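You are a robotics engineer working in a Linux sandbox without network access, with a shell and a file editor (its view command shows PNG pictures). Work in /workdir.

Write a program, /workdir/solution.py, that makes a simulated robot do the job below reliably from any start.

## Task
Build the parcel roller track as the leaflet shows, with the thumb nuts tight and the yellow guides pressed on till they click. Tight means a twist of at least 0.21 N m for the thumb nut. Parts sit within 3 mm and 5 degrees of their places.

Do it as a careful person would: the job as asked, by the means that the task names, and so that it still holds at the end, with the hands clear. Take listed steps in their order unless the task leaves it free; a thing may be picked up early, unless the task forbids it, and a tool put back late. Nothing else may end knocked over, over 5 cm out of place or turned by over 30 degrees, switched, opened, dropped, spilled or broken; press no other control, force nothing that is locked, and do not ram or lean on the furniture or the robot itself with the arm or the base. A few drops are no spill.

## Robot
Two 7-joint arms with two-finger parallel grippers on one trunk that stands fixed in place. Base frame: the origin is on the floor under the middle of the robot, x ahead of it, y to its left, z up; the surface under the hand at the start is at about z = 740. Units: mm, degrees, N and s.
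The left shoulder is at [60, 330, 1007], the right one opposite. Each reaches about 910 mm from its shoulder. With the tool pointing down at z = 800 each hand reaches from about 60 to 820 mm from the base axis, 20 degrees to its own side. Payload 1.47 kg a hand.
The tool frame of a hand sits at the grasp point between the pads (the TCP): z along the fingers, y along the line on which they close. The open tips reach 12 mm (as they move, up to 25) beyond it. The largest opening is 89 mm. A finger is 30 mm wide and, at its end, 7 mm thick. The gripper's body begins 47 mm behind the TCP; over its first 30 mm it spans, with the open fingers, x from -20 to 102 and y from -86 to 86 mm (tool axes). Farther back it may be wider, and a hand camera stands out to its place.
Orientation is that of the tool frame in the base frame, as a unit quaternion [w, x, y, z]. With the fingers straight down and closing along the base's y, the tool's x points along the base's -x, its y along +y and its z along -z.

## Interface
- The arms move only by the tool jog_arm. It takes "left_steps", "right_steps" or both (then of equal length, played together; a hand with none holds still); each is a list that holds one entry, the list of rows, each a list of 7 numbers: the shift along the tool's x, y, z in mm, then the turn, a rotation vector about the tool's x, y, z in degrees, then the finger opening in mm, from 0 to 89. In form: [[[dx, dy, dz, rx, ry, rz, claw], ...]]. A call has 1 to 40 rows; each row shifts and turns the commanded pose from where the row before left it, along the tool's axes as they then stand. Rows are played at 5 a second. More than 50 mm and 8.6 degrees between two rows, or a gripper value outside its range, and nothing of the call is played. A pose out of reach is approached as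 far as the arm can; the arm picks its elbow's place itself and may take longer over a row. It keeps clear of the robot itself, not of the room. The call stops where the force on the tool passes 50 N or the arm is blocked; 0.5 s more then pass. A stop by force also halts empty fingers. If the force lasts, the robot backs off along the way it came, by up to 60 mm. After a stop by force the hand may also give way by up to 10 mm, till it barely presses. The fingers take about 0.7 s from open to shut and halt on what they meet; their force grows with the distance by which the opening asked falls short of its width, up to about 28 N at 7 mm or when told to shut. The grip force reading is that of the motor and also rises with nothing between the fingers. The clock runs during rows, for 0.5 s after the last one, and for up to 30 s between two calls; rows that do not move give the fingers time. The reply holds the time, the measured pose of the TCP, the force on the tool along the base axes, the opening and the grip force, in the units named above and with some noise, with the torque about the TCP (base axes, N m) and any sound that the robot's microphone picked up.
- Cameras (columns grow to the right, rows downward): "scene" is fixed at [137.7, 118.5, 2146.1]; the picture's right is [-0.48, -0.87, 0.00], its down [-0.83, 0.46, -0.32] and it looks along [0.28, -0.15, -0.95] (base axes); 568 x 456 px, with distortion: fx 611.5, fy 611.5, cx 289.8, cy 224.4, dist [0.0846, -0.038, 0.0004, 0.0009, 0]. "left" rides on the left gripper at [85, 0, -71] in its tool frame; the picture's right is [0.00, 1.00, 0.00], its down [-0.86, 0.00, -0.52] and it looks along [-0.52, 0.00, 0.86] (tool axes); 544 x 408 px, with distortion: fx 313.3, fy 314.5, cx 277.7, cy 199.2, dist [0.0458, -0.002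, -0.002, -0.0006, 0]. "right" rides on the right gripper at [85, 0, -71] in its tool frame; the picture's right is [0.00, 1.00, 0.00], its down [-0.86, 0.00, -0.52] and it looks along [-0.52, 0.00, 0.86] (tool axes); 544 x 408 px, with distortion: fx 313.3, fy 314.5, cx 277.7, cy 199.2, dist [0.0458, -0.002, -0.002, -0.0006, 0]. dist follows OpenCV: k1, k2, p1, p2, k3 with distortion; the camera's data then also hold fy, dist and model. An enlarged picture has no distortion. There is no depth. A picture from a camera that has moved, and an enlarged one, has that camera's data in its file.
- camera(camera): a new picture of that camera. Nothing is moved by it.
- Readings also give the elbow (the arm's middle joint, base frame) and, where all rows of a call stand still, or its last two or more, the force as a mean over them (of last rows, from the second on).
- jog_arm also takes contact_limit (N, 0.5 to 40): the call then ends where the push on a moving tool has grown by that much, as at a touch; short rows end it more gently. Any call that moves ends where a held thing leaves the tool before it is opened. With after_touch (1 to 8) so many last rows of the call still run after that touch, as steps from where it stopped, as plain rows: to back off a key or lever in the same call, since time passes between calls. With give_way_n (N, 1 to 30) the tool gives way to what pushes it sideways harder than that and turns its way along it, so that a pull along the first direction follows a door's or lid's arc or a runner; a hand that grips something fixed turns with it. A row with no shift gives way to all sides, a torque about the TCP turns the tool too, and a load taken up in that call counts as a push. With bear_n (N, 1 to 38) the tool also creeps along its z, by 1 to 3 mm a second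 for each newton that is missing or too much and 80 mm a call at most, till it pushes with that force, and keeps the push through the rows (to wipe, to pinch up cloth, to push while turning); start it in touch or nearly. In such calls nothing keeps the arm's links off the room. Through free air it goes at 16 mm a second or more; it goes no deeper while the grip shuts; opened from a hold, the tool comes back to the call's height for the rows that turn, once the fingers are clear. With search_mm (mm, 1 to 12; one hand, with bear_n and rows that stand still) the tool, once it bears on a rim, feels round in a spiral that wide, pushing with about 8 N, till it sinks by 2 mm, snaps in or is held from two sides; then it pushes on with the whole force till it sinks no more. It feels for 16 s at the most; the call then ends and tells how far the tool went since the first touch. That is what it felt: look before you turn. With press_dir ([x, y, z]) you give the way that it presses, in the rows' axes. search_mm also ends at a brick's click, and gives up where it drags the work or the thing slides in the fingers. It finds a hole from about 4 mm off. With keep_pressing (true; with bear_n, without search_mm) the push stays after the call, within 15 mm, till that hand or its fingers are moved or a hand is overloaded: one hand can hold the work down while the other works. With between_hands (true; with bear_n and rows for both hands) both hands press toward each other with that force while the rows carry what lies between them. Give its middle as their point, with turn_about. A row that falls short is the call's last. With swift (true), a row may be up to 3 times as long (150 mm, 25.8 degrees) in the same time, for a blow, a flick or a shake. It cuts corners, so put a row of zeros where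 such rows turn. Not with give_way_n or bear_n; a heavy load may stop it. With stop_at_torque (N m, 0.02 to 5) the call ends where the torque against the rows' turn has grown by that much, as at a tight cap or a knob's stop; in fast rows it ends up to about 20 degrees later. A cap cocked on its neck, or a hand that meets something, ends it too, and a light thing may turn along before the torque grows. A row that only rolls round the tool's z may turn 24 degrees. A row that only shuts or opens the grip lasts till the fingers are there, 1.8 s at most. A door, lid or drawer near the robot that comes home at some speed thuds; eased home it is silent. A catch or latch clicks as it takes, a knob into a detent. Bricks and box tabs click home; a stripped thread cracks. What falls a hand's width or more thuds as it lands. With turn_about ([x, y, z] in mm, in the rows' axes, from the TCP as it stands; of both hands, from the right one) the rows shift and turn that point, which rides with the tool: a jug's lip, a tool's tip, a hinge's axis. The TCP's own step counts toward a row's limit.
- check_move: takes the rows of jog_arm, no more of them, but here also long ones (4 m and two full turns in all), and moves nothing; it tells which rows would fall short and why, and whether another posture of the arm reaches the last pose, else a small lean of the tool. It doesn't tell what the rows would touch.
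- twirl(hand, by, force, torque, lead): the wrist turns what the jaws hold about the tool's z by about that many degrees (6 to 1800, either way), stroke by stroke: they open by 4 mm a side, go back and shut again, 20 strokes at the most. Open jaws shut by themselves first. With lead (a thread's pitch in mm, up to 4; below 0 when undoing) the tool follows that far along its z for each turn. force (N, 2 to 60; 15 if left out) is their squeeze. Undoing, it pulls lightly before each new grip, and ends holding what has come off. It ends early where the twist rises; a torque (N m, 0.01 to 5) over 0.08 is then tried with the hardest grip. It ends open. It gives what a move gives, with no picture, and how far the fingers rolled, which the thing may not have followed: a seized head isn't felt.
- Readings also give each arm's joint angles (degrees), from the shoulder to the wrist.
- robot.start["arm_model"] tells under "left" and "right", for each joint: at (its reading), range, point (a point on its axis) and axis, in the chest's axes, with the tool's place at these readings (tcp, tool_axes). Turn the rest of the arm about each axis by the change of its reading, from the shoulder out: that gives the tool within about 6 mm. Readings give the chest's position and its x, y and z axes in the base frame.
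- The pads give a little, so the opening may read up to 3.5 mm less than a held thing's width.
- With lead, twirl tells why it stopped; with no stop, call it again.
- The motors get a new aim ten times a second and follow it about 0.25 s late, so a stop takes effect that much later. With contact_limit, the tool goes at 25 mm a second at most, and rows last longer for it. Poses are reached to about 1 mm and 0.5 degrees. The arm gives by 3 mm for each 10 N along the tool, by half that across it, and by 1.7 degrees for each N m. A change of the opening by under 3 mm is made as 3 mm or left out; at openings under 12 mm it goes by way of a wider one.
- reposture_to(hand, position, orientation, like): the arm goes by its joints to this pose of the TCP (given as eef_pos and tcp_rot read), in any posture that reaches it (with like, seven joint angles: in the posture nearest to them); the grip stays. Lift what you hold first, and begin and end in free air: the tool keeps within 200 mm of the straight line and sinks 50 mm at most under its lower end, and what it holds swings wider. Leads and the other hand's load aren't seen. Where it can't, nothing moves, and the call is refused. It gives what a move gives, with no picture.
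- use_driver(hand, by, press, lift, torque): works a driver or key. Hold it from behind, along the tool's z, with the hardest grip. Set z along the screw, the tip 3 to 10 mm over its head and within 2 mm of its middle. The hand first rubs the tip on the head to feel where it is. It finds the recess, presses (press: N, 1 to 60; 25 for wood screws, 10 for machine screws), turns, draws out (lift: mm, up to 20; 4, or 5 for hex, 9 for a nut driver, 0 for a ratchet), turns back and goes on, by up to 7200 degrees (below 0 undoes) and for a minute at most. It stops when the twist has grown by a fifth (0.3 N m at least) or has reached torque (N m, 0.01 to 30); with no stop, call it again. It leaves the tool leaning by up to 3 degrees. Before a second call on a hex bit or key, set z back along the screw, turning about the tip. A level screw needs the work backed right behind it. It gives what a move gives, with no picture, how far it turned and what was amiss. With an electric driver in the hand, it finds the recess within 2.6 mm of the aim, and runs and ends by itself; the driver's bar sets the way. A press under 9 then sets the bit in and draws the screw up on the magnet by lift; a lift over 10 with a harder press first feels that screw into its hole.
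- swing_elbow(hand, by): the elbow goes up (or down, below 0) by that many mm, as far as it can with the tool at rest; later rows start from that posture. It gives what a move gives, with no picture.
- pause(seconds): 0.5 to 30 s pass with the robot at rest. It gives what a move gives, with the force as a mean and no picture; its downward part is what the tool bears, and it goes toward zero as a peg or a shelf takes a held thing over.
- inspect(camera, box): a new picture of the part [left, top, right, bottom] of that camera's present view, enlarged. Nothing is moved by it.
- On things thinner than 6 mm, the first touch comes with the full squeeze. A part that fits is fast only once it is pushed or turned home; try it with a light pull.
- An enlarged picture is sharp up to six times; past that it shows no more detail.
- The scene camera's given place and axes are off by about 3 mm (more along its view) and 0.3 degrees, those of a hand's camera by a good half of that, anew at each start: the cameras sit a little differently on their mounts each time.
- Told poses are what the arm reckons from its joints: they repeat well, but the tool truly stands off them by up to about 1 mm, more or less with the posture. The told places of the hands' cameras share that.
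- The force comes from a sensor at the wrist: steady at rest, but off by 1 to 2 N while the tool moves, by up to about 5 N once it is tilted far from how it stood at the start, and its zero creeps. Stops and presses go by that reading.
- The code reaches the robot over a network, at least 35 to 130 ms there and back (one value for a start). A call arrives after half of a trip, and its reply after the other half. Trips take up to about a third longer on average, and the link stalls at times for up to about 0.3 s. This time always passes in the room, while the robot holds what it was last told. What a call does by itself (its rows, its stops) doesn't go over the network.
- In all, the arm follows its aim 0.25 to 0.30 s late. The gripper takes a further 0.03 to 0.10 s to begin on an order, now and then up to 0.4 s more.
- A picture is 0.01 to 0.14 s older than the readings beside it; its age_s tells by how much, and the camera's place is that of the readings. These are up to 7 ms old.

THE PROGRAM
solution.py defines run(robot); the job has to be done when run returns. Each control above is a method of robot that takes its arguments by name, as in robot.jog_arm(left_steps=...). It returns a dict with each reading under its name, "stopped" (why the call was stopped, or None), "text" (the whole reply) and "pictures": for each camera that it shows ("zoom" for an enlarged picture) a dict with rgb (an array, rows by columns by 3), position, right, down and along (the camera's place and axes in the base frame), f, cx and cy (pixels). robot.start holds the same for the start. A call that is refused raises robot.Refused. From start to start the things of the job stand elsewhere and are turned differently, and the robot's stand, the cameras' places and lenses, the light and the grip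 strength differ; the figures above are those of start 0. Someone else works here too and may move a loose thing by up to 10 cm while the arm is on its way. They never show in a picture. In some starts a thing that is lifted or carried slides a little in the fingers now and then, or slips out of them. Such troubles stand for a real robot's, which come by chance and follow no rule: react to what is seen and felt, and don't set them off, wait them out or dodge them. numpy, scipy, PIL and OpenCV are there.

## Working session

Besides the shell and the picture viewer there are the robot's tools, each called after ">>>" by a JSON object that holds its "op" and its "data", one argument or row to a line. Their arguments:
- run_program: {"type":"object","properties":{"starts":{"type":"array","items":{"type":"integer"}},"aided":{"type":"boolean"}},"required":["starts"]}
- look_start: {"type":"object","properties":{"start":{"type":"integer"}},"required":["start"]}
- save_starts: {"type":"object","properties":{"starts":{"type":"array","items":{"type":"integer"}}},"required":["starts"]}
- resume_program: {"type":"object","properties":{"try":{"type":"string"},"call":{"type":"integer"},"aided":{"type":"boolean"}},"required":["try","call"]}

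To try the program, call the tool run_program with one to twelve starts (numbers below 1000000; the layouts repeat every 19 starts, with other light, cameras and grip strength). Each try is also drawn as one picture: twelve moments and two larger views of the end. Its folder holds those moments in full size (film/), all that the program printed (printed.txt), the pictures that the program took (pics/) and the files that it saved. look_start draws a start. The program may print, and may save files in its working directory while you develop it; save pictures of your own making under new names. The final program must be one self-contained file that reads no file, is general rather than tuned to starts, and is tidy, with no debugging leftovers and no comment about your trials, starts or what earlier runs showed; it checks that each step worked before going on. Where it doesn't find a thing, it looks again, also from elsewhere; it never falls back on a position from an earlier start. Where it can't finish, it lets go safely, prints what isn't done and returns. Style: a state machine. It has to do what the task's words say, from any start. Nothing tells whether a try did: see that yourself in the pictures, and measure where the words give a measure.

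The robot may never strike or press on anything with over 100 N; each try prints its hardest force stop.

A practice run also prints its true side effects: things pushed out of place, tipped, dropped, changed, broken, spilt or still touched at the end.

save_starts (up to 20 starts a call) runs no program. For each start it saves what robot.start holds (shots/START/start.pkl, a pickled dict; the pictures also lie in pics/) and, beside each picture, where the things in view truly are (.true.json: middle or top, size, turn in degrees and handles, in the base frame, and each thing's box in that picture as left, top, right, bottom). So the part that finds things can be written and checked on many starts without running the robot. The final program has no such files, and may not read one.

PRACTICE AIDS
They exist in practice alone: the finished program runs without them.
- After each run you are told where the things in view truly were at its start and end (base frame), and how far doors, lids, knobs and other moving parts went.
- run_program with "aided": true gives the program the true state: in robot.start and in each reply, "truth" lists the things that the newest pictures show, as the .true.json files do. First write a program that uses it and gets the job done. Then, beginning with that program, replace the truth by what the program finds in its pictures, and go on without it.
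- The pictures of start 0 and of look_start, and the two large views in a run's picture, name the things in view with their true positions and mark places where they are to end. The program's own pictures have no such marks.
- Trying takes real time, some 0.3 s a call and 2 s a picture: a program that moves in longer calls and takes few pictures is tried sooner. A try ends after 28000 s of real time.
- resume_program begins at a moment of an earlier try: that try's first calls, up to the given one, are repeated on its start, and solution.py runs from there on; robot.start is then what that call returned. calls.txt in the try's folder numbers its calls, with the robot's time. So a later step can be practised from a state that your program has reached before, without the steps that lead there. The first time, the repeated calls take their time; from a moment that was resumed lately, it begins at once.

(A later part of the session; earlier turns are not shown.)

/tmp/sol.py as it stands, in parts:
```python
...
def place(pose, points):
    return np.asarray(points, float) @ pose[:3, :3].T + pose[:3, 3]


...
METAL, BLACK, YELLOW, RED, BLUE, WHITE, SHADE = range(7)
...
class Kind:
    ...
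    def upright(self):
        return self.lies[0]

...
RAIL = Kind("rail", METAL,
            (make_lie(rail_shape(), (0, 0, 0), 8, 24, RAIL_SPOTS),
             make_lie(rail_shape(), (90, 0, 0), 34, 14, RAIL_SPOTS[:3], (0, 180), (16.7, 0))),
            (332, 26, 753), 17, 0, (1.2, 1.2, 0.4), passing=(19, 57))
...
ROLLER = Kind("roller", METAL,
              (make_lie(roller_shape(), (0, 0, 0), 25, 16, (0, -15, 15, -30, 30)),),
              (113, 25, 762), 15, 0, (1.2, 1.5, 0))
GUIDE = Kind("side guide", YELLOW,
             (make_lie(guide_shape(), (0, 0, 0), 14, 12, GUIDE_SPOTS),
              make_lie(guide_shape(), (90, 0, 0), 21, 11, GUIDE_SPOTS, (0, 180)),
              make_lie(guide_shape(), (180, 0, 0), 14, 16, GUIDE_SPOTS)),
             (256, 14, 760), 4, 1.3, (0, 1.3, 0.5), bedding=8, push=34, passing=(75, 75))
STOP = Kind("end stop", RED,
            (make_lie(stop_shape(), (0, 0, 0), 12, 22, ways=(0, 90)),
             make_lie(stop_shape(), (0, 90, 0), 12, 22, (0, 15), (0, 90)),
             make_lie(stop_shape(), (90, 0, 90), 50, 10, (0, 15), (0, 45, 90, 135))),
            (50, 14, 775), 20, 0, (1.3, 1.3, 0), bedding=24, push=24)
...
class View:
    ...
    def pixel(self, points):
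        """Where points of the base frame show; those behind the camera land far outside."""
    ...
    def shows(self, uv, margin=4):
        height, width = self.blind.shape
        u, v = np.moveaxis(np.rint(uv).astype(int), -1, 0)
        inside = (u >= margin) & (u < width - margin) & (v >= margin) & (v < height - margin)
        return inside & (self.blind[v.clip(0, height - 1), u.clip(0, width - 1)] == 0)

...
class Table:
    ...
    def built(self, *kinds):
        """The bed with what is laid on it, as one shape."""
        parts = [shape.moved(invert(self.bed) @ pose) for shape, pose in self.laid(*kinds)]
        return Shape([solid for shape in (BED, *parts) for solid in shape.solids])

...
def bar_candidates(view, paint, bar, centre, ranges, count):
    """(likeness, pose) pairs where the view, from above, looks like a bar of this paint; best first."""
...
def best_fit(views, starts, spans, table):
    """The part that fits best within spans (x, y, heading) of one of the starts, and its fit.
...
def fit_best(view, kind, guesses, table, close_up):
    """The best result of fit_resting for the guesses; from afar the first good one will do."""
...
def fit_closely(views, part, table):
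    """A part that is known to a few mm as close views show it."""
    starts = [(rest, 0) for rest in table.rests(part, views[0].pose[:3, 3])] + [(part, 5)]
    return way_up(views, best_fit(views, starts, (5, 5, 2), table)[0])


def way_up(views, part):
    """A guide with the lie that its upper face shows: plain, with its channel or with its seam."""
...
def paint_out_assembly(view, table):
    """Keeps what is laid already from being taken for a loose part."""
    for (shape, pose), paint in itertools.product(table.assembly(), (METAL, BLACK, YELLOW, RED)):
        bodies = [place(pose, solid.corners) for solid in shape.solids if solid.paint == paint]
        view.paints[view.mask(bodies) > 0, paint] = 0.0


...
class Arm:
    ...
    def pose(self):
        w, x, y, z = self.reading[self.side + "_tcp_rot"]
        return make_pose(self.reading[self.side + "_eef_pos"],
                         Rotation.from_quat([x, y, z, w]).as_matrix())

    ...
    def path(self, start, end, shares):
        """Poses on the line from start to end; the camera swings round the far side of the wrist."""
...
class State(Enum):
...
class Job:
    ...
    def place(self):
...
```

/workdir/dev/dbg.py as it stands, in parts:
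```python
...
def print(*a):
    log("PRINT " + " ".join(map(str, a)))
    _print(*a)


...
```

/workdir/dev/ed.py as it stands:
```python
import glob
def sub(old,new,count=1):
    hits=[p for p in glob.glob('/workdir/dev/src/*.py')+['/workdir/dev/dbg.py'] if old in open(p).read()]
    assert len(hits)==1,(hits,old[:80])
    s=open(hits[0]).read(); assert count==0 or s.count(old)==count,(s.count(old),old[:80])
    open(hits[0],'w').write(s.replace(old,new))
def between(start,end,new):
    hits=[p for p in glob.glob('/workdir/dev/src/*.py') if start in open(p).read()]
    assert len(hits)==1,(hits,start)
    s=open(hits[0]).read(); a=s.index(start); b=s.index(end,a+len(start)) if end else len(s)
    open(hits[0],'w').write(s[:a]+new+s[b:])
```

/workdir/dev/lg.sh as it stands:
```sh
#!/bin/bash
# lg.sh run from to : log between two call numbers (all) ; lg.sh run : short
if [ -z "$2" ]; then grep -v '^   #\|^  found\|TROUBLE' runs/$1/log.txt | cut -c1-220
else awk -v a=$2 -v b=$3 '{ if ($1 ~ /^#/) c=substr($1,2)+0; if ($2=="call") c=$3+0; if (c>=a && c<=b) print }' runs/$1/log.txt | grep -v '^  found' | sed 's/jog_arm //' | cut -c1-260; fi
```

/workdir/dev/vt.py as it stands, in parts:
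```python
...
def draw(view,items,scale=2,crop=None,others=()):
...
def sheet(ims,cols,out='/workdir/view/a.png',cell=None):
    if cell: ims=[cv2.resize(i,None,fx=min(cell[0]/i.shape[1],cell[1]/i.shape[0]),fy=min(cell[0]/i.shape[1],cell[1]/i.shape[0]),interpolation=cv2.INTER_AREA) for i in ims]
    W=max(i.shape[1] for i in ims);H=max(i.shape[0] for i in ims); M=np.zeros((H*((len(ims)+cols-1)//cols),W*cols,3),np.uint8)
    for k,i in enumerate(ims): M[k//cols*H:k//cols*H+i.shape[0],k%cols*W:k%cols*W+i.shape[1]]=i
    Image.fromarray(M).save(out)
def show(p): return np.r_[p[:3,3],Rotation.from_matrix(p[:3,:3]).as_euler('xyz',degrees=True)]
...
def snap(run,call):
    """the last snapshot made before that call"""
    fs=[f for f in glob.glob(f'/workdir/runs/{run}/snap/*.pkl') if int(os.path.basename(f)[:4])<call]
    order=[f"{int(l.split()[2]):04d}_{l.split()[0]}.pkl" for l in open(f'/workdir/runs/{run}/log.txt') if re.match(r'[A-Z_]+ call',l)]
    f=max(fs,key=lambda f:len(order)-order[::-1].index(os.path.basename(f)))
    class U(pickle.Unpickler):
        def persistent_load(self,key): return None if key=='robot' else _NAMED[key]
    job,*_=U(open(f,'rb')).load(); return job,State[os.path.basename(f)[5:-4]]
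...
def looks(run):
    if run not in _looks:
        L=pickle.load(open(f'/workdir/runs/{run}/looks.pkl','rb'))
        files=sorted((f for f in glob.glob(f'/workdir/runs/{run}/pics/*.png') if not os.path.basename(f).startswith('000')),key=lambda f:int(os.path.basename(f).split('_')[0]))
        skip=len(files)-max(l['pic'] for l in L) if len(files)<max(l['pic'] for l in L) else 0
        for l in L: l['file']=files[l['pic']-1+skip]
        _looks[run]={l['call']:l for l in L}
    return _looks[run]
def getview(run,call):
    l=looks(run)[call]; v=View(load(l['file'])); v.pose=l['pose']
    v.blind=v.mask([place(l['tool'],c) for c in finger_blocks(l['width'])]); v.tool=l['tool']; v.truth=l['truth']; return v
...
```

View /workdir/view/a.png

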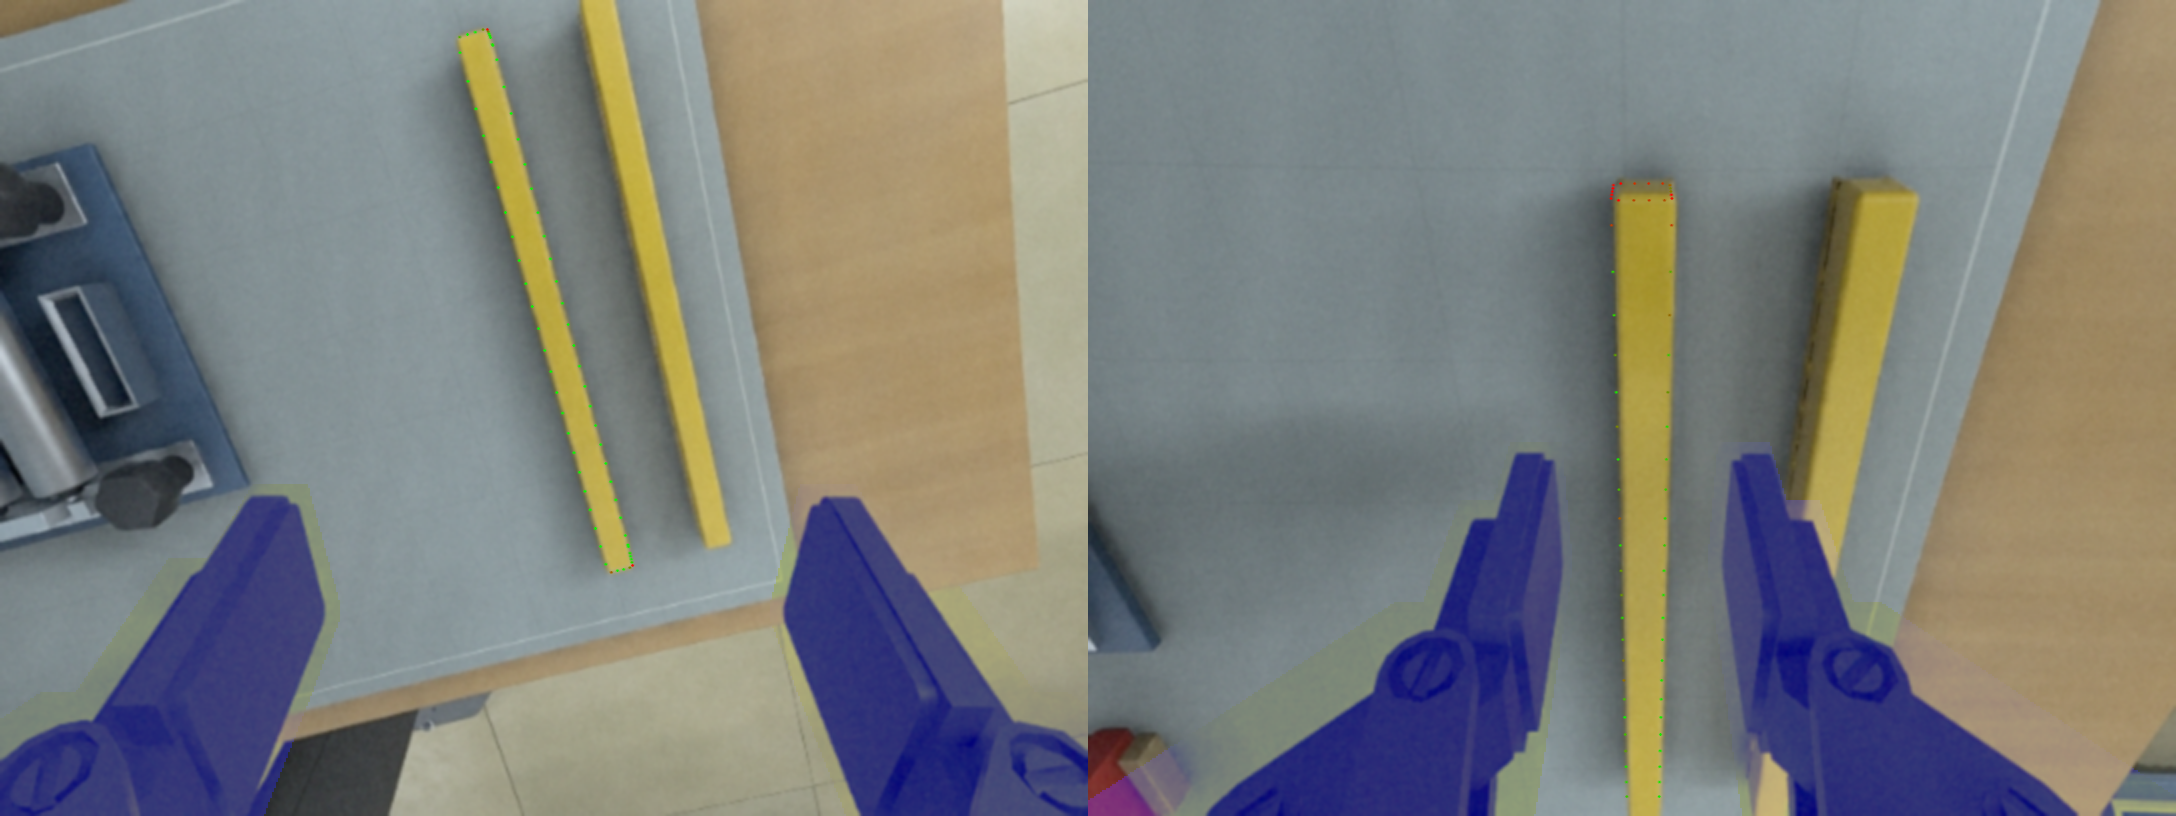

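```bash
cd /workdir; rm -rf /tmp/src_037; cp -r dev/src /tmp/src_037; python - <<'E'
import sys; sys.path.insert(0,'dev')
from ed import *
between('def fit_closely(', 'def way_up(', '''def fit_closely(views, part, table):
    """A part that is known to a few mm as close views show it. A slight slant is taken for none."""
    spans, box = (5, 5, 2), part.lie.shape.box
    rests = [(rest, 0) for rest in table.rests(part, views[0].pose[:3, 3])]
    resting, _ = best_fit(views, rests, spans, table)
    best, _ = best_fit(views, [(resting, 0), (part, 5)], spans, table)
    rise = np.abs(place(best.pose, box) - place(resting.pose, box))[:, 2].max()
    return way_up(views, best if rise > 6.5 else resting)


''')
E
dev/lg.sh 037_start153 525 695 | cut -c1-230 | grep -v "reposture\|camera"; cat runs/037_start153/printed.txt; grep -n "found" runs/037_start153/log.txt | tail -40
```

```text
  track match 0.59/749 change [0.26, -0.49, -0.53, -0.0, 0.0, 0.02] bed [733.2, 30.1, 755.1, -0.0, 0.0, -90.1]
  laid roller match 0.61/75 off-home [0.3, 0.6, -0.5, 0.0, -0.2, 0.3] misfit [ 0.4 -0.5  0.4]
CHOOSE call 525 t=969 cpu=55 slot 11 roller
LOOK call 525 t=969 cpu=55 slot 12 roller
  plan PLACE left cost 1.6 open 45 tool-in-part [-30.0, -0.0, 21.2, 180.0, 0.0, 0.0] grip [565.8, 385.7, 782.7, -180.0, 0.0, 0.0] goal [733.4, 106.7, 777.1, 0.0, 0.0, -0.2] slack 207,34
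   #526 t=972.7 l n=11  p=[571.5, 385.9, 879.7] F=[0.3, -0.1, -0.3] T=[0.02, 0.03, 0.0] w=88.5  
  closely roller lie 0 match 0.45/75 [596.1, 385.7, 761.5, 0.0, 0.0, 0.1] from [596.1, 385.7, 761.5, 0.0, 0.0, 0.1]
APPROACH call 527 t=973 cpu=56 slot 12 roller
  plan PLACE left cost 1.6 open 45 tool-in-part [-30.0, 0.0, 21.2, 180.0, 0.0, 0.0] grip [566.1, 385.6, 782.7, -180.0, 0.0, 0.1] goal [733.4, 106.7, 777.1, 0.0, 0.0, -0.2] slack 206,34
   #528 t=974.7 l n=5  p=[567.0, 386.1, 839.6] F=[0.3, -0.1, -0.1] T=[0.01, 0.04, 0.0] w=44.7  
  closely roller lie 0 match 0.46/136 [596.7, 385.7, 761.5, -0.0, -0.0, -0.0] from [596.8, 385.8, 761.5, 0.0, -0.0, -0.1]
GRIP call 529 t=975 cpu=56 slot 12 roller
   #530 t=976.0 l n=3  p=[566.8, 386.3, 804.0] F=[0.4, -0.1, -0.2] T=[0.02, 0.06, 0.0] w=44.7  
   #531 t=977.8 l n=6 {'contact_limit': 4.0} p=[567.5, 386.5, 783.1] F=[0.1, -0.2, -0.2] T=[0.03, 0.01, 0.0] w=44.7  
   #532 t=979.2 l n=2  p=[567.5, 386.3, 783.3] F=[0.1, -0.6, 0.4] T=[0.0, 0.0, 0.0] w=24.3  
   #533 t=980.5 l n=4 {'contact_limit': np.float64(7.4)} p=[567.0, 386.4, 795.1] F=[0.0, -0.1, -1.4] T=[0.02, 0.05, 0.0] w=24.3  
PLACE call 533 t=980 cpu=56 slot 12 roller
   #534 t=983.6 l n=20  p=[653.1, 211.1, 842.6] F=[0.5, 0.2, 0.1] T=[-0.02, 0.06, 0.01] w=0.0 stopped in row 12 (left hand): the held thing left the tool; the commanded pose is now the measured one 
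PRINT Trouble in PLACE: the left arm stopped: stopped in row 12 (left hand): the held thing left the tool; the commanded pose is now the measured one
!! TROUBLE in PLACE
RECOVER call 534 t=984 cpu=57 slot 12 roller
   #535 t=984.8 l n=2  p=[652.8, 210.9, 842.5] F=[0.3, 0.1, -0.2] T=[-0.01, 0.05, 0.01] w=6.0  
   #536 t=987.4 l n=10  p=[530.7, 236.0, 960.2] F=[0.0, 0.1, -0.1] T=[0.0, -0.01, 0.0] w=88.8  
CHECK_BED call 537 t=990 cpu=57 slot 12 roller
   #539 t=995.8 l n=9  p=[724.4, 30.6, 967.6] F=[0.4, 0.1, -0.1] T=[-0.02, 0.05, 0.0] w=88.8  
  track match 0.65/761 change [0.04, -0.04, -1.14, -0.0, 0.0, -0.04] bed [733.2, 30.1, 754.9, -0.0, 0.0, -90.2]
SURVEY call 540 t=996 cpu=59 slot 12 roller
   #541 t=1000.1 l n=9  p=[497.7, 133.2, 959.4] F=[0.1, -0.1, -0.3] T=[0.03, 0.01, -0.01] w=88.8  
CHOOSE call 566 t=1012 cpu=63 slot 12 roller
LOOK call 566 t=1012 cpu=63 slot 12 roller
  plan PLACE left cost 2.1 open 45 tool-in-part [-30.0, 0.0, 21.2, 180.0, 0.0, 0.0] grip [623.5, 270.7, 782.7, 180.0, 0.0, -8.9] goal [733.4, 106.7, 776.9, 0.0, 0.0, -0.2] slack 149,34
   #568 t=1019.8 l n=6  p=[628.2, 271.0, 878.7] F=[0.2, 0.4, 0.1] T=[-0.04, 0.04, -0.01] w=88.5  
  closely roller lie 0 match 0.54/75 [649.4, 264.6, 761.6, 0.0, 0.0, -8.4] from [649.4, 264.6, 761.6, -0.0, 0.0, -8.5]
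APPROACH call 569 t=1020 cpu=64 slot 12 roller
  plan PLACE left cost 1.6 open 45 tool-in-part [-30.0, -0.0, 21.1, 180.0, 0.0, 0.0] grip [619.8, 269.0, 782.7, -180.0, 0.0, -8.4] goal [733.4, 106.7, 776.9, 0.0, 0.0, -0.2] slack 152,34
   #570 t=1022.7 l n=5  p=[619.8, 268.9, 838.7] F=[-0.2, 0.2, 0.4] T=[-0.02, -0.02, 0.01] w=44.4  
  closely roller lie 0 match 0.47/135 [649.3, 264.5, 761.6, -0.0, 0.0, -8.4] from [649.0, 264.5, 761.6, 0.0, 0.0, -8.5]
GRIP call 571 t=1023 cpu=64 slot 12 roller
   #572 t=1024.1 l n=3  p=[619.2, 269.0, 803.5] F=[0.1, -0.1, 0.1] T=[0.02, 0.01, 0.0] w=44.4  
   #573 t=1025.9 l n=6 {'contact_limit': 4.0} p=[619.5, 269.1, 782.6] F=[0.1, 0.0, 0.3] T=[0.01, 0.02, 0.01] w=44.4  
   #574 t=1027.2 l n=2  p=[619.3, 269.1, 782.4] F=[-0.1, 0.1, 0.3] T=[0.02, 0.01, 0.02] w=24.9  
   #575 t=1028.6 l n=4 {'contact_limit': np.float64(7.3)} p=[619.8, 269.1, 795.1] F=[0.4, 0.0, -1.3] T=[0.01, 0.09, 0.01] w=24.9  
PLACE call 575 t=1029 cpu=64 slot 12 roller
   #576 t=1032.6 l n=16  p=[702.5, 106.6, 825.9] F=[0.3, 0.0, -0.9] T=[0.01, 0.08, 0.0] w=24.9  
  held [0.29, 0.34] change [0.0, 0.0, 0.0, 0.0, 0.0, 0.0] pose [732.8, 106.3, 805.1, -0.2, -0.0, -0.5]
PRINT Trouble in PLACE: the roller is not in the fingers as it was
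!! TROUBLE in PLACE
SET_DOWN call 577 t=1033 cpu=64 slot 12 roller
   #578 t=1034.0 l n=4 {'contact_limit': 7.0} p=[702.4, 106.9, 837.6] F=[0.2, -0.1, -1.4] T=[0.02, 0.07, 0.0] w=24.9  
   #579 t=1039.8 l n=24  p=[545.0, 24.8, 807.2] F=[0.2, -0.3, -1.1] T=[0.07, 0.03, 0.01] w=24.9  
  held [0.25, 0.27] change [0.0, 0.0, 0.0, 0.0, 0.0, 0.0] pose [544.9, -5.5, 786.4, -0.2, -0.1, -90.2]
   #581 t=1040.8 l n=2  p=[545.3, 24.8, 807.6] F=[0.3, -0.1, -1.0] T=[0.06, 0.05, 0.0] w=24.9  
   #582 t=1044.5 l n=19 {'contact_limit': 3.0} p=[546.1, 25.0, 782.1] F=[0.2, 0.4, 0.1] T=[-0.01, 0.05, -0.02] w=24.9 stopped in row 16 (left hand): the force on the tool changed by as much as was asked; the commanded pose now lie
   #583 t=1045.7 l n=2  p=[546.0, 25.0, 782.0] F=[0.1, -0.1, -0.2] T=[0.02, 0.01, 0.0] w=30.9  
   #584 t=1047.1 l n=4  p=[545.9, 25.5, 827.8] F=[0.4, -0.1, -0.4] T=[0.02, 0.05, 0.0] w=30.9  
   #585 t=1049.8 l n=11  p=[466.6, 75.0, 960.0] F=[0.5, -0.2, -0.2] T=[0.04, 0.08, 0.0] w=88.8  
CHOOSE call 586 t=1052 cpu=65 slot 12 roller
LOOK call 586 t=1052 cpu=65 slot 12 roller
  plan PLACE left cost 3.2 open 45 tool-in-part [-3.4, 0.0, 23.1, 180.0, -10.0, 0.0] grip [545.7, -1.6, 784.7, 180.0, -10.0, -90.0] goal [733.4, 106.7, 776.9, 0.0, 0.0, -0.2] slack 150,49
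   #588 t=1059.0 l n=11  p=[545.3, 20.4, 878.3] F=[0.0, 0.1, -0.1] T=[0.0, -0.02, 0.0] w=88.8  
PRINT Trouble in LOOK: the roller is not where it seemed to be
!! TROUBLE in LOOK
RECOVER call 589 t=1059 cpu=66 slot 12 roller
   #590 t=1061.3 l n=2  p=[545.4, 20.5, 878.3] F=[0.1, 0.1, -0.1] T=[-0.01, 0.01, -0.01] w=88.8  
   #591 t=1064.1 l n=11  p=[464.5, 71.9, 960.0] F=[0.4, -0.3, 0.0] T=[0.06, 0.06, 0.01] w=88.8  
CHECK_BED call 592 t=1067 cpu=66 slot 12 roller
   #594 t=1072.6 l n=9  p=[724.1, 29.8, 966.9] F=[0.3, -0.1, 0.2] T=[0.02, 0.05, 0.0] w=88.8  
  track match 0.63/763 change [0.04, -0.05, -0.83, -0.0, 0.0, -0.01] bed [733.1, 30.0, 755.2, -0.0, 0.0, -90.2]
SURVEY call 595 t=1073 cpu=68 slot 12 roller
   #596 t=1076.5 l n=9  p=[497.1, 133.1, 959.7] F=[0.2, 0.0, 0.0] T=[0.01, 0.03, 0.01] w=88.8  
CHOOSE call 679 t=1116 cpu=84 slot 12 roller
LOOK call 679 t=1116 cpu=84 slot 12 roller
  plan PLACE left cost 3.2 open 45 tool-in-part [-3.4, 0.0, 23.1, 180.0, -10.0, 0.0] grip [549.9, -2.7, 784.7, 180.0, -10.0, -89.8] goal [733.3, 106.7, 777.2, 0.0, 0.0, -0.2] slack 146,49
   #681 t=1126.6 l n=9  p=[524.8, -10.2, 879.2] F=[0.2, 0.0, 0.0] T=[0.01, 0.03, 0.0] w=88.8  
  closely roller lie 0 match 0.31/77 [551.4, -5.9, 761.5, 0.0, 0.0, -89.4] from [551.5, -5.9, 761.5, 0.0, 0.0, -89.4]
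APPROACH call 682 t=1127 cpu=86 slot 12 roller
  plan PLACE left cost 2.7 open 45 tool-in-part [-3.4, 0.0, 23.1, 180.0, -10.0, 0.0] grip [551.4, -2.5, 784.7, -180.0, -10.0, -89.4] goal [733.3, 106.7, 777.2, 0.0, 0.0, -0.2] slack 145,49
   #683 t=1132.2 l n=16  p=[551.1, -3.3, 840.8] F=[0.2, 0.3, 0.0] T=[-0.03, 0.03, 0.0] w=44.7  
  closely roller lie 0 match 0.36/161 [547.2, -5.3, 761.6, 0.0, -0.0, -90.0] from [547.1, -5.0, 761.5, 0.0, -0.0, -89.9]
GRIP call 684 t=1132 cpu=86 slot 12 roller
   #685 t=1133.7 l n=3  p=[546.7, -1.7, 805.7] F=[0.3, 0.2, -0.3] T=[-0.03, 0.03, 0.01] w=44.7  
   #686 t=1135.5 l n=6 {'contact_limit': 4.0} p=[547.1, -1.5, 784.9] F=[0.4, 0.3, 0.0] T=[-0.04, 0.06, 0.0] w=44.7  
   #687 t=1136.6 l n=2  p=[547.2, -1.4, 785.0] F=[1.0, 0.1, 0.6] T=[0.0, 0.01, 0.01] w=24.3  
   #688 t=1138.0 l n=4 {'contact_limit': np.float64(7.6)} p=[547.2, -1.8, 797.5] F=[-0.1, 0.2, -1.1] T=[-0.01, -0.01, 0.0] w=24.3  
PLACE call 688 t=1138 cpu=86 slot 12 roller
   #689 t=1143.3 l n=22  p=[729.5, 107.1, 825.9] F=[0.7, 0.2, -0.9] T=[-0.01, 0.1, 0.01] w=24.3  
  held [0.57, 0.57] change [0.7, -0.0, -0.1, -0.0, 0.2, 0.0] pose [734.0, 107.0, 802.4, -0.2, 0.2, 0.1]
  track match 0.56/407 change [0.31, 0.42, 1.01, -0.0, -0.0, 0.1] bed [733.5, 29.7, 756.2, -0.0, -0.0, -90.1]
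   #691 t=1144.6 l n=2  p=[729.1, 106.5, 820.8] F=[0.3, 0.1, -0.9] T=[0.0, 0.06, 0.01] w=24.3  
   #692 t=1147.7 l n=15 {'contact_limit': 3.0} p=[729.7, 106.7, 801.2] F=[0.1, 0.5, -0.1] T=[-0.05, -0.05, 0.0] w=24.3 stopped in row 13 (left hand): the force on the tool changed by as much as was asked; the commanded pose now li
   #693 t=1148.9 l n=2  p=[729.9, 107.0, 801.7] F=[0.6, 2.1, 1.1] T=[-0.03, 0.05, 0.02] w=30.3  
CHECK call 693 t=1149 cpu=87 slot 12 roller
   #694 t=1151.2 l n=8  p=[708.1, 106.8, 895.4] F=[0.3, 0.2, 0.0] T=[-0.02, 0.05, 0.0] w=88.8  
  track match 0.59/703 change [-0.37, -0.38, -1.03, 0.0, 0.0, -0.05] bed [733.2, 30.1, 755.1, -0.0, 0.0, -90.1]
  laid roller match 0.62/75 off-home [0.3, 0.6, -0.5, 0.0, -0.2, 0.3] misfit [ 0.3 -0.5  0.3]
CHOOSE call 695 t=1151 cpu=88 slot 12 roller
LOOK call 695 t=1151 cpu=88 slot 13 roller
  plan PLACE left cost 1.8 open 45 tool-in-part [-3.4, 0.0, 23.1, 180.0, -10.0, 0.0] grip [768.3, 444.1, 784.7, 180.0, -10.0, -0.2] goal [733.4, 144.7, 777.1, 0.0, 0.0, -0.2] slack 40,61
Trouble in PLACE: the left arm stopped: stopped in row 12 (left hand): the held thing left the tool; the commanded pose is now the measured one
Trouble in PLACE: the roller is not in the fingers as it was
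Trouble in LOOK: the roller is not where it seemed to be
t=1350 calls=821 pics=206 cpu=103 troubles=3 done=xxxxxxxxxxxxxxxx []
51:  found thumb nut 0.80 lie 0 [512.0, -17.1, 767.5, -0.0, -0.0, -69.3]
52:  found thumb nut 0.73 lie 0 [493.2, -86.8, 758.5, -0.0, -0.0, -82.6]
53:  found roller 0.65 lie 0 [599.4, 270.1, 761.5, 0.0, 0.0, 0.2]
54:  found roller 0.58 lie 0 [776.0, 270.6, 761.6, 0.0, -0.0, 0.2]
55:  found roller 0.53 lie 0 [595.8, 385.7, 761.5, 0.0, 0.0, 0.0]
56:  found roller 0.45 lie 0 [595.5, 327.5, 761.5, -0.0, 0.0, -0.2]
57:  found roller 0.42 lie 0 [771.0, 443.1, 761.5, -0.0, 0.0, -0.2]
58:  found roller 0.40 lie 0 [770.6, 385.1, 761.5, 0.0, 0.0, -0.4]
59:  found roller 0.37 lie 0 [770.3, 327.2, 761.5, -0.0, 0.0, -0.1]
60:  found ---
735:  found side guide 0.67 lie 0 [686.8, -325.6, 759.5, -0.0, -0.0, -0.1]
736:  found side guide 0.59 lie 0 [784.5, -353.6, 759.5, 0.0, -0.0, -0.4]
737:  found end stop 0.81 lie 0 [571.8, -109.8, 780.0, -0.0, -0.0, 0.0]
738:  found roller 0.62 lie 0 [653.2, 266.1, 761.5, -0.0, 0.0, -8.9]
739:  found roller 0.46 lie 0 [770.9, 443.6, 761.5, -0.0, 0.0, -0.1]
740:  found ---
801:  found side guide 0.61 lie 0 [686.3, -325.2, 759.5, -0.0, -0.0, -0.2]
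802:  found side guide 0.60 lie 0 [784.4, -353.1, 759.5, 0.0, -0.0, -0.5]
803:  found end stop 0.80 lie 0 [571.5, -109.3, 780.0, -0.0, -0.0, 0.1]
804:  found roller 0.45 lie 0 [771.3, 443.4, 761.5, -0.0, 0.0, -0.1]
805:  found roller 0.25 lie 0 [550.1, -6.0, 761.5, -0.0, -0.0, -90.0]
806:  found ---
813:  found side guide 0.61 lie 0 [686.3, -325.2, 759.5, -0.0, -0.0, -0.2]
814:  found side guide 0.60 lie 0 [784.4, -353.1, 759.5, 0.0, -0.0, -0.5]
815:  found end stop 0.80 lie 0 [571.5, -109.3, 780.0, -0.0, -0.0, 0.1]
816:  found roller 0.45 lie 0 [771.3, 443.4, 761.5, -0.0, 0.0, -0.1]
817:  found roller 0.25 lie 0 [550.1, -6.0, 761.5, -0.0, -0.0, -90.0]
818:  found ---
825:  found side guide 0.61 lie 0 [686.3, -325.2, 759.5, -0.0, -0.0, -0.2]
826:  found side guide 0.60 lie 0 [784.4, -353.1, 759.5, 0.0, -0.0, -0.5]
827:  found end stop 0.80 lie 0 [571.5, -109.3, 780.0, -0.0, -0.0, 0.1]
828:  found roller 0.53 lie 0 [771.7, 444.1, 761.5, -0.0, 0.0, -0.2]
829:  found roller 0.28 lie 0 [549.9, -6.1, 761.5, -0.0, -0.0, -89.8]
830:  found ---
832:  found side guide 0.61 lie 0 [686.3, -325.2, 759.5, -0.0, -0.0, -0.2]
833:  found side guide 0.60 lie 0 [784.4, -353.1, 759.5, 0.0, -0.0, -0.5]
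834:  found end stop 0.80 lie 0 [571.5, -109.3, 780.0, -0.0, -0.0, 0.1]
835:  found roller 0.53 lie 0 [771.7, 444.1, 761.5, -0.0, 0.0, -0.2]
836:  found roller 0.28 lie 0 [549.9, -6.1, 761.5, -0.0, -0.0, -89.8]
837:  found ---
```

```bash
cd /workdir; time python dev/reall.py LOOK,APPROACH rail,nut,roller,guide,stop 037_start54 037_start134 037_start61 037_start68 037_start44 037_start153
```

```text
APPROACH end stop   n=  6 match [0.61 0.63 0.66] rms [0.75 0.56 0.  ] mean [ 0.6   0.23 -0.  ] worst ('start68', 655) [ 0.6  1.2  0.1 -0. ]
APPROACH rail       n= 12 match [0.57 0.58 0.6 ] rms [0.72 0.4  0.02] mean [0.46 0.11 0.01] worst ('start61', 66) [ 0.6  1.3 -0.2  0. ]
APPROACH roller     n= 44 match [0.36 0.43 0.47] rms [0.62 0.6  0.55] mean [-0.11  0.17  0.53] worst ('start153', 571) [ 0.5 -1.6 -0.7 -0.4]
APPROACH side guide n= 15 match [0.38 0.55 0.69] rms [1.   0.54 0.49] mean [ 0.74 -0.04  0.44] worst ('start44', 608) [0.8 1.9 0.4 0.5]
APPROACH thumb nut  n= 25 match [0.4  0.58 0.68] rms [17.76  7.43  0.5 ] mean [3.47 1.87 0.5 ] worst ('start44', 273) [ 0.4 88.7 37.   0.5]
LOOK     end stop   n=  6 match [0.56 0.57 0.6 ] rms [0.67 0.54 0.  ] mean [0.51 0.17 0.  ] worst ('start68', 653) [ 0.6  1.1  0.1 -0. ]
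LOOK     rail       n= 12 match [0.53 0.54 0.6 ] rms [0.76 0.61 0.01] mean [0.43 0.28 0.  ] worst ('start134', 64) [ 0.6  0.2  1.6 -0. ]
LOOK     roller     n= 45 match [0.26 0.4  0.48] rms [0.7  1.08 0.55] mean [-0.28  0.31  0.53] worst ('start153', 682) [ 0.3 -0.   4.6  0.5]
LOOK     side guide n= 15 match [0.45 0.58 0.79] rms [1.   0.64 0.49] mean [0.67 0.07 0.44] worst ('start61', 592) [ 0.7  1.9  0.6 -0.4]
LOOK     thumb nut  n= 26 match [0.03 0.59 0.68] rms [17.26  4.25  0.5 ] mean [3.41 1.24 0.5 ] worst ('start44', 275) [ 0.  88.  21.3  0.5]
real	3m14.287s
user	3m12.726s
sys	0m3.199s
```

```bash
cd /workdir; cat > /tmp/g2.py <<'E'
import sys; sys.path.insert(0,'/workdir/dev')
from vt import *
import sol
run='037_start153'
L=looks(run); cs=[c for c in L if 570<c<692]; print(cs)
ims=[]
for c in (577,580,589,682):
    v=getview(run,c); job,state=snap(run,c)
    tr=[t for t in v.truth if 'roller' in t['name'] and math.dist(t['centre'][:2],v.tool[:2,3])<45]
    print(c,state,show(v.tool),tr)
    pose=v.tool@job.held if job.held is not None else job.part.pose
    print('   exp',show(pose))
    ims.append(draw(v,[(ROLLER.upright.shape,pose)],scale=2))
sheet(ims,2,cell=(950,720))
E
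python /tmp/g2.py
```

```text
[571, 577, 580, 589, 595, 682, 684, 690]
577 State.PLACE [702.5  106.6  825.9  179.77  -0.12  -0.46] [{'name': 'steel roller', 'centre': [734.0, 106.0, 806.0], 'size': [25.0, 25.0, 142.0], 'yaw': -91.0, 'tilt': 89, 'foot_top_z': [789.0, 823.0]}]
   exp [732.82 106.27 805.06  -0.23  -0.01  -0.46]
580 State.SET_DOWN [545.    24.8  807.2  179.84  -0.16 -90.16] [{'name': 'steel roller', 'centre': [545.0, -7.0, 787.0], 'size': [25.0, 25.0, 142.0], 'yaw': 180.0, 'tilt': 89, 'foot_top_z': [770.0, 804.0]}]
   exp [544.86  -5.54 786.38  -0.16  -0.05 -90.16]
589 State.LOOK [ 545.3    20.4   878.3  -179.99  -14.94  -90.08] [{'name': 'steel roller', 'centre': [548.0, -6.0, 761.0], 'size': [25.0, 25.0, 142.0], 'yaw': -180.0, 'tilt': 90, 'foot_top_z': [747.0, 776.0]}]
   exp [545.7   -5.02 761.55   0.     0.   -90.03]
682 State.LOOK [ 524.8   -10.2   879.2  -179.81  -15.12    9.92] [{'name': 'steel roller', 'centre': [548.0, -6.0, 761.0], 'size': [25.0, 25.0, 142.0], 'yaw': -180.0, 'tilt': 90, 'foot_top_z': [747.0, 776.0]}]
   exp [549.89  -6.13 761.55  -0.    -0.   -89.82]
```

View /workdir/view/a.png

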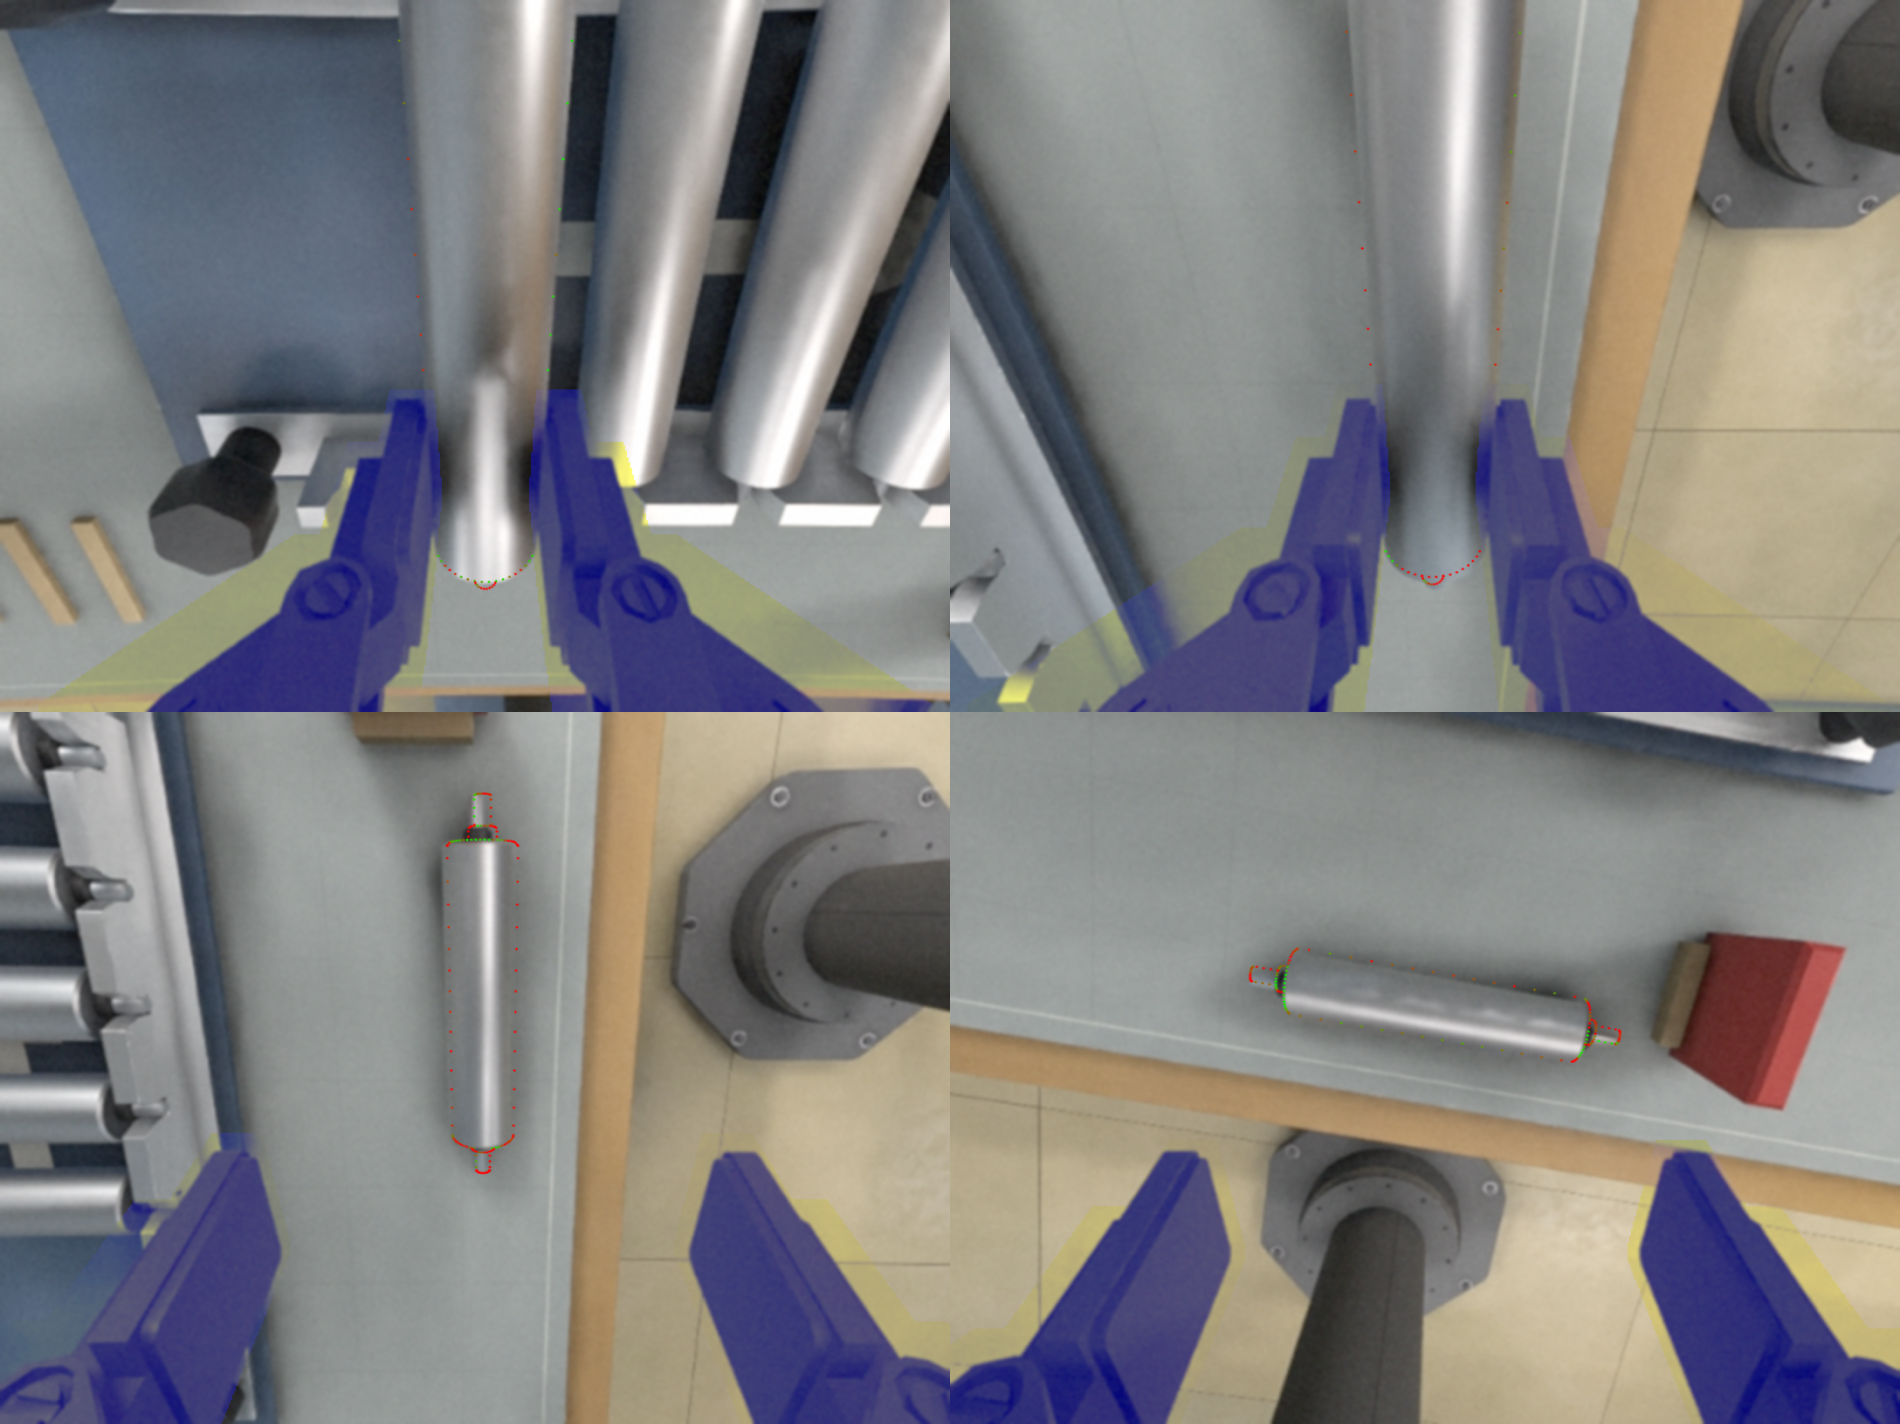

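```bash
cd /workdir; cat > /tmp/g3.py <<'E'
import sys; sys.path.insert(0,'/workdir/dev')
from vt import *
import sol
rng=np.random.default_rng(0)
for run in sys.argv[1:]:
    L=looks(run); res=[]
    cs=[]
    for c in L:
        job,state=snap(run,c)
        if state is State.LOOK and job.slot.kind in (ROLLER,GUIDE,STOP): cs.append(c)
    for c in cs[2:]:
        v=getview(run,c); job,state=snap(run,c); T=job.table; T.track=T.built(RAIL,ROLLER)
        paint_out_assembly(v,T)
        gs=[p for _,p in bar_candidates(v,METAL,ROLLER.bar,job.part.pose,[(-240,240)]*2,4)]
        gs+=[p for p in T.chocks if v.shows(v.pixel(p[:3,3]),40)][:2]
        for g in gs:
            p,f=fit_best(v,ROLLER,[g],T,True)
            d=min([math.dist(t['centre'],p.pose[:3,3]) for t in v.truth if 'roller' in t['name']],default=999)
            res.append((round(f.match,2),round(f.amount),round(d),c,T.spans(p)))
    print(run,'false',sorted([r for r in res if r[2]>8],reverse=True)[:10],len(res))
    print('   true',sorted([r[0] for r in res if r[2]<=8]))
E
(python /tmp/g3.py 037_start153 037_start54 037_start61 > /tmp/o1 &  python /tmp/g3.py 037_start134 037_start68 037_start44 >/tmp/o2; wait); cat /tmp/o1 /tmp/o2
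```

```text
037_start153 false [(0.24, 73, 31, 697, np.True_), (0.24, 72, 31, 482, np.True_), (0.23, 72, 36, 697, np.True_), (0.22, 81, 20, 512, np.True_), (0.22, 76, 9, 569, np.True_), (0.22, 73, 30, 512, np.True_), (0.21, 75, 28, 497, np.True_), (0.18, 75, 95, 569, np.True_), (0.18, 74, 90, 569, np.True_), (0.18, 74, 32, 497, np.True_)] 55
   true [0.26, 0.32, 0.32, 0.37, 0.4, 0.41, 0.41, 0.42, 0.43, 0.45, 0.46, 0.5, 0.52, 0.53]
037_start54 false [(0.26, 72, 31, 571, np.True_), (0.25, 72, 37, 571, np.True_), (0.25, 64, 264, 775, np.False_), (0.23, 69, 37, 571, np.True_), (0.23, 61, 345, 747, np.True_), (0.22, 78, 33, 505, np.True_), (0.22, 74, 64, 556, np.True_), (0.22, 74, 31, 541, np.True_), (0.22, 74, 31, 541, np.True_), (0.2, 75, 159, 804, np.True_)] 44
   true [0.31, 0.4, 0.45, 0.46, 0.47, 0.49, 0.49, 0.5, 0.5, 0.5]
037_start61 false [(0.27, 70, 261, 621, np.False_), (0.24, 74, 31, 482, np.True_), (0.24, 72, 30, 542, np.True_), (0.23, 65, 263, 621, np.False_), (0.22, 73, 30, 512, np.True_), (0.22, 73, 30, 512, np.True_), (0.22, 72, 36, 542, np.True_), (0.22, 72, 36, 542, np.True_), (0.19, 75, 28, 497, np.True_), (0.18, 74, 64, 527, np.True_)] 44
   true [0.17, 0.39, 0.42, 0.45, 0.46, 0.46, 0.46, 0.47, 0.47, 0.48]
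037_start134 false [(0.3, 70, 30, 533, np.True_), (0.28, 70, 37, 533, np.True_), (0.25, 70, 38, 533, np.True_), (0.23, 80, 22, 503, np.True_), (0.23, 75, 16, 518, np.True_), (0.21, 81, 21, 503, np.True_), (0.21, 71, 33, 473, np.True_), (0.19, 75, 17, 488, np.True_), (0.18, 77, 53, 518, np.True_), (0.17, 75, 157, 617, np.True_)] 40
   true [0.24, 0.48, 0.5, 0.5, 0.51, 0.54, 0.54, 0.54, 0.55, 0.56]
037_start68 false [(0.26, 77, 14, 493, np.True_), (0.24, 73, 33, 539, np.True_), (0.24, 73, 33, 539, np.True_), (0.23, 73, 32, 508, np.True_), (0.22, 81, 23, 508, np.True_), (0.22, 76, 34, 478, np.True_), (0.19, 75, 63, 523, np.True_), (0.18, 78, 151, 653, np.True_), (0.18, 77, 61, 493, np.True_), (0.18, 77, 53, 523, np.True_)] 44
   true [0.49, 0.49, 0.49, 0.5, 0.5, 0.5, 0.51, 0.51, 0.55]
037_start44 false [(0.25, 74, 37, 556, np.True_), (0.23, 73, 31, 526, np.True_), (0.21, 81, 22, 526, np.True_), (0.21, 80, 33, 490, np.True_), (0.2, 79, 21, 556, np.True_), (0.2, 75, 14, 508, np.True_), (0.19, 74, 15, 541, np.True_), (0.18, 77, 54, 508, np.True_), (0.18, 76, 157, 637, np.True_), (0.18, 76, 150, 637, np.True_)] 40
   true [0.32, 0.34, 0.4, 0.43, 0.44, 0.47, 0.48, 0.49, 0.5, 0.51, 0.53]
```

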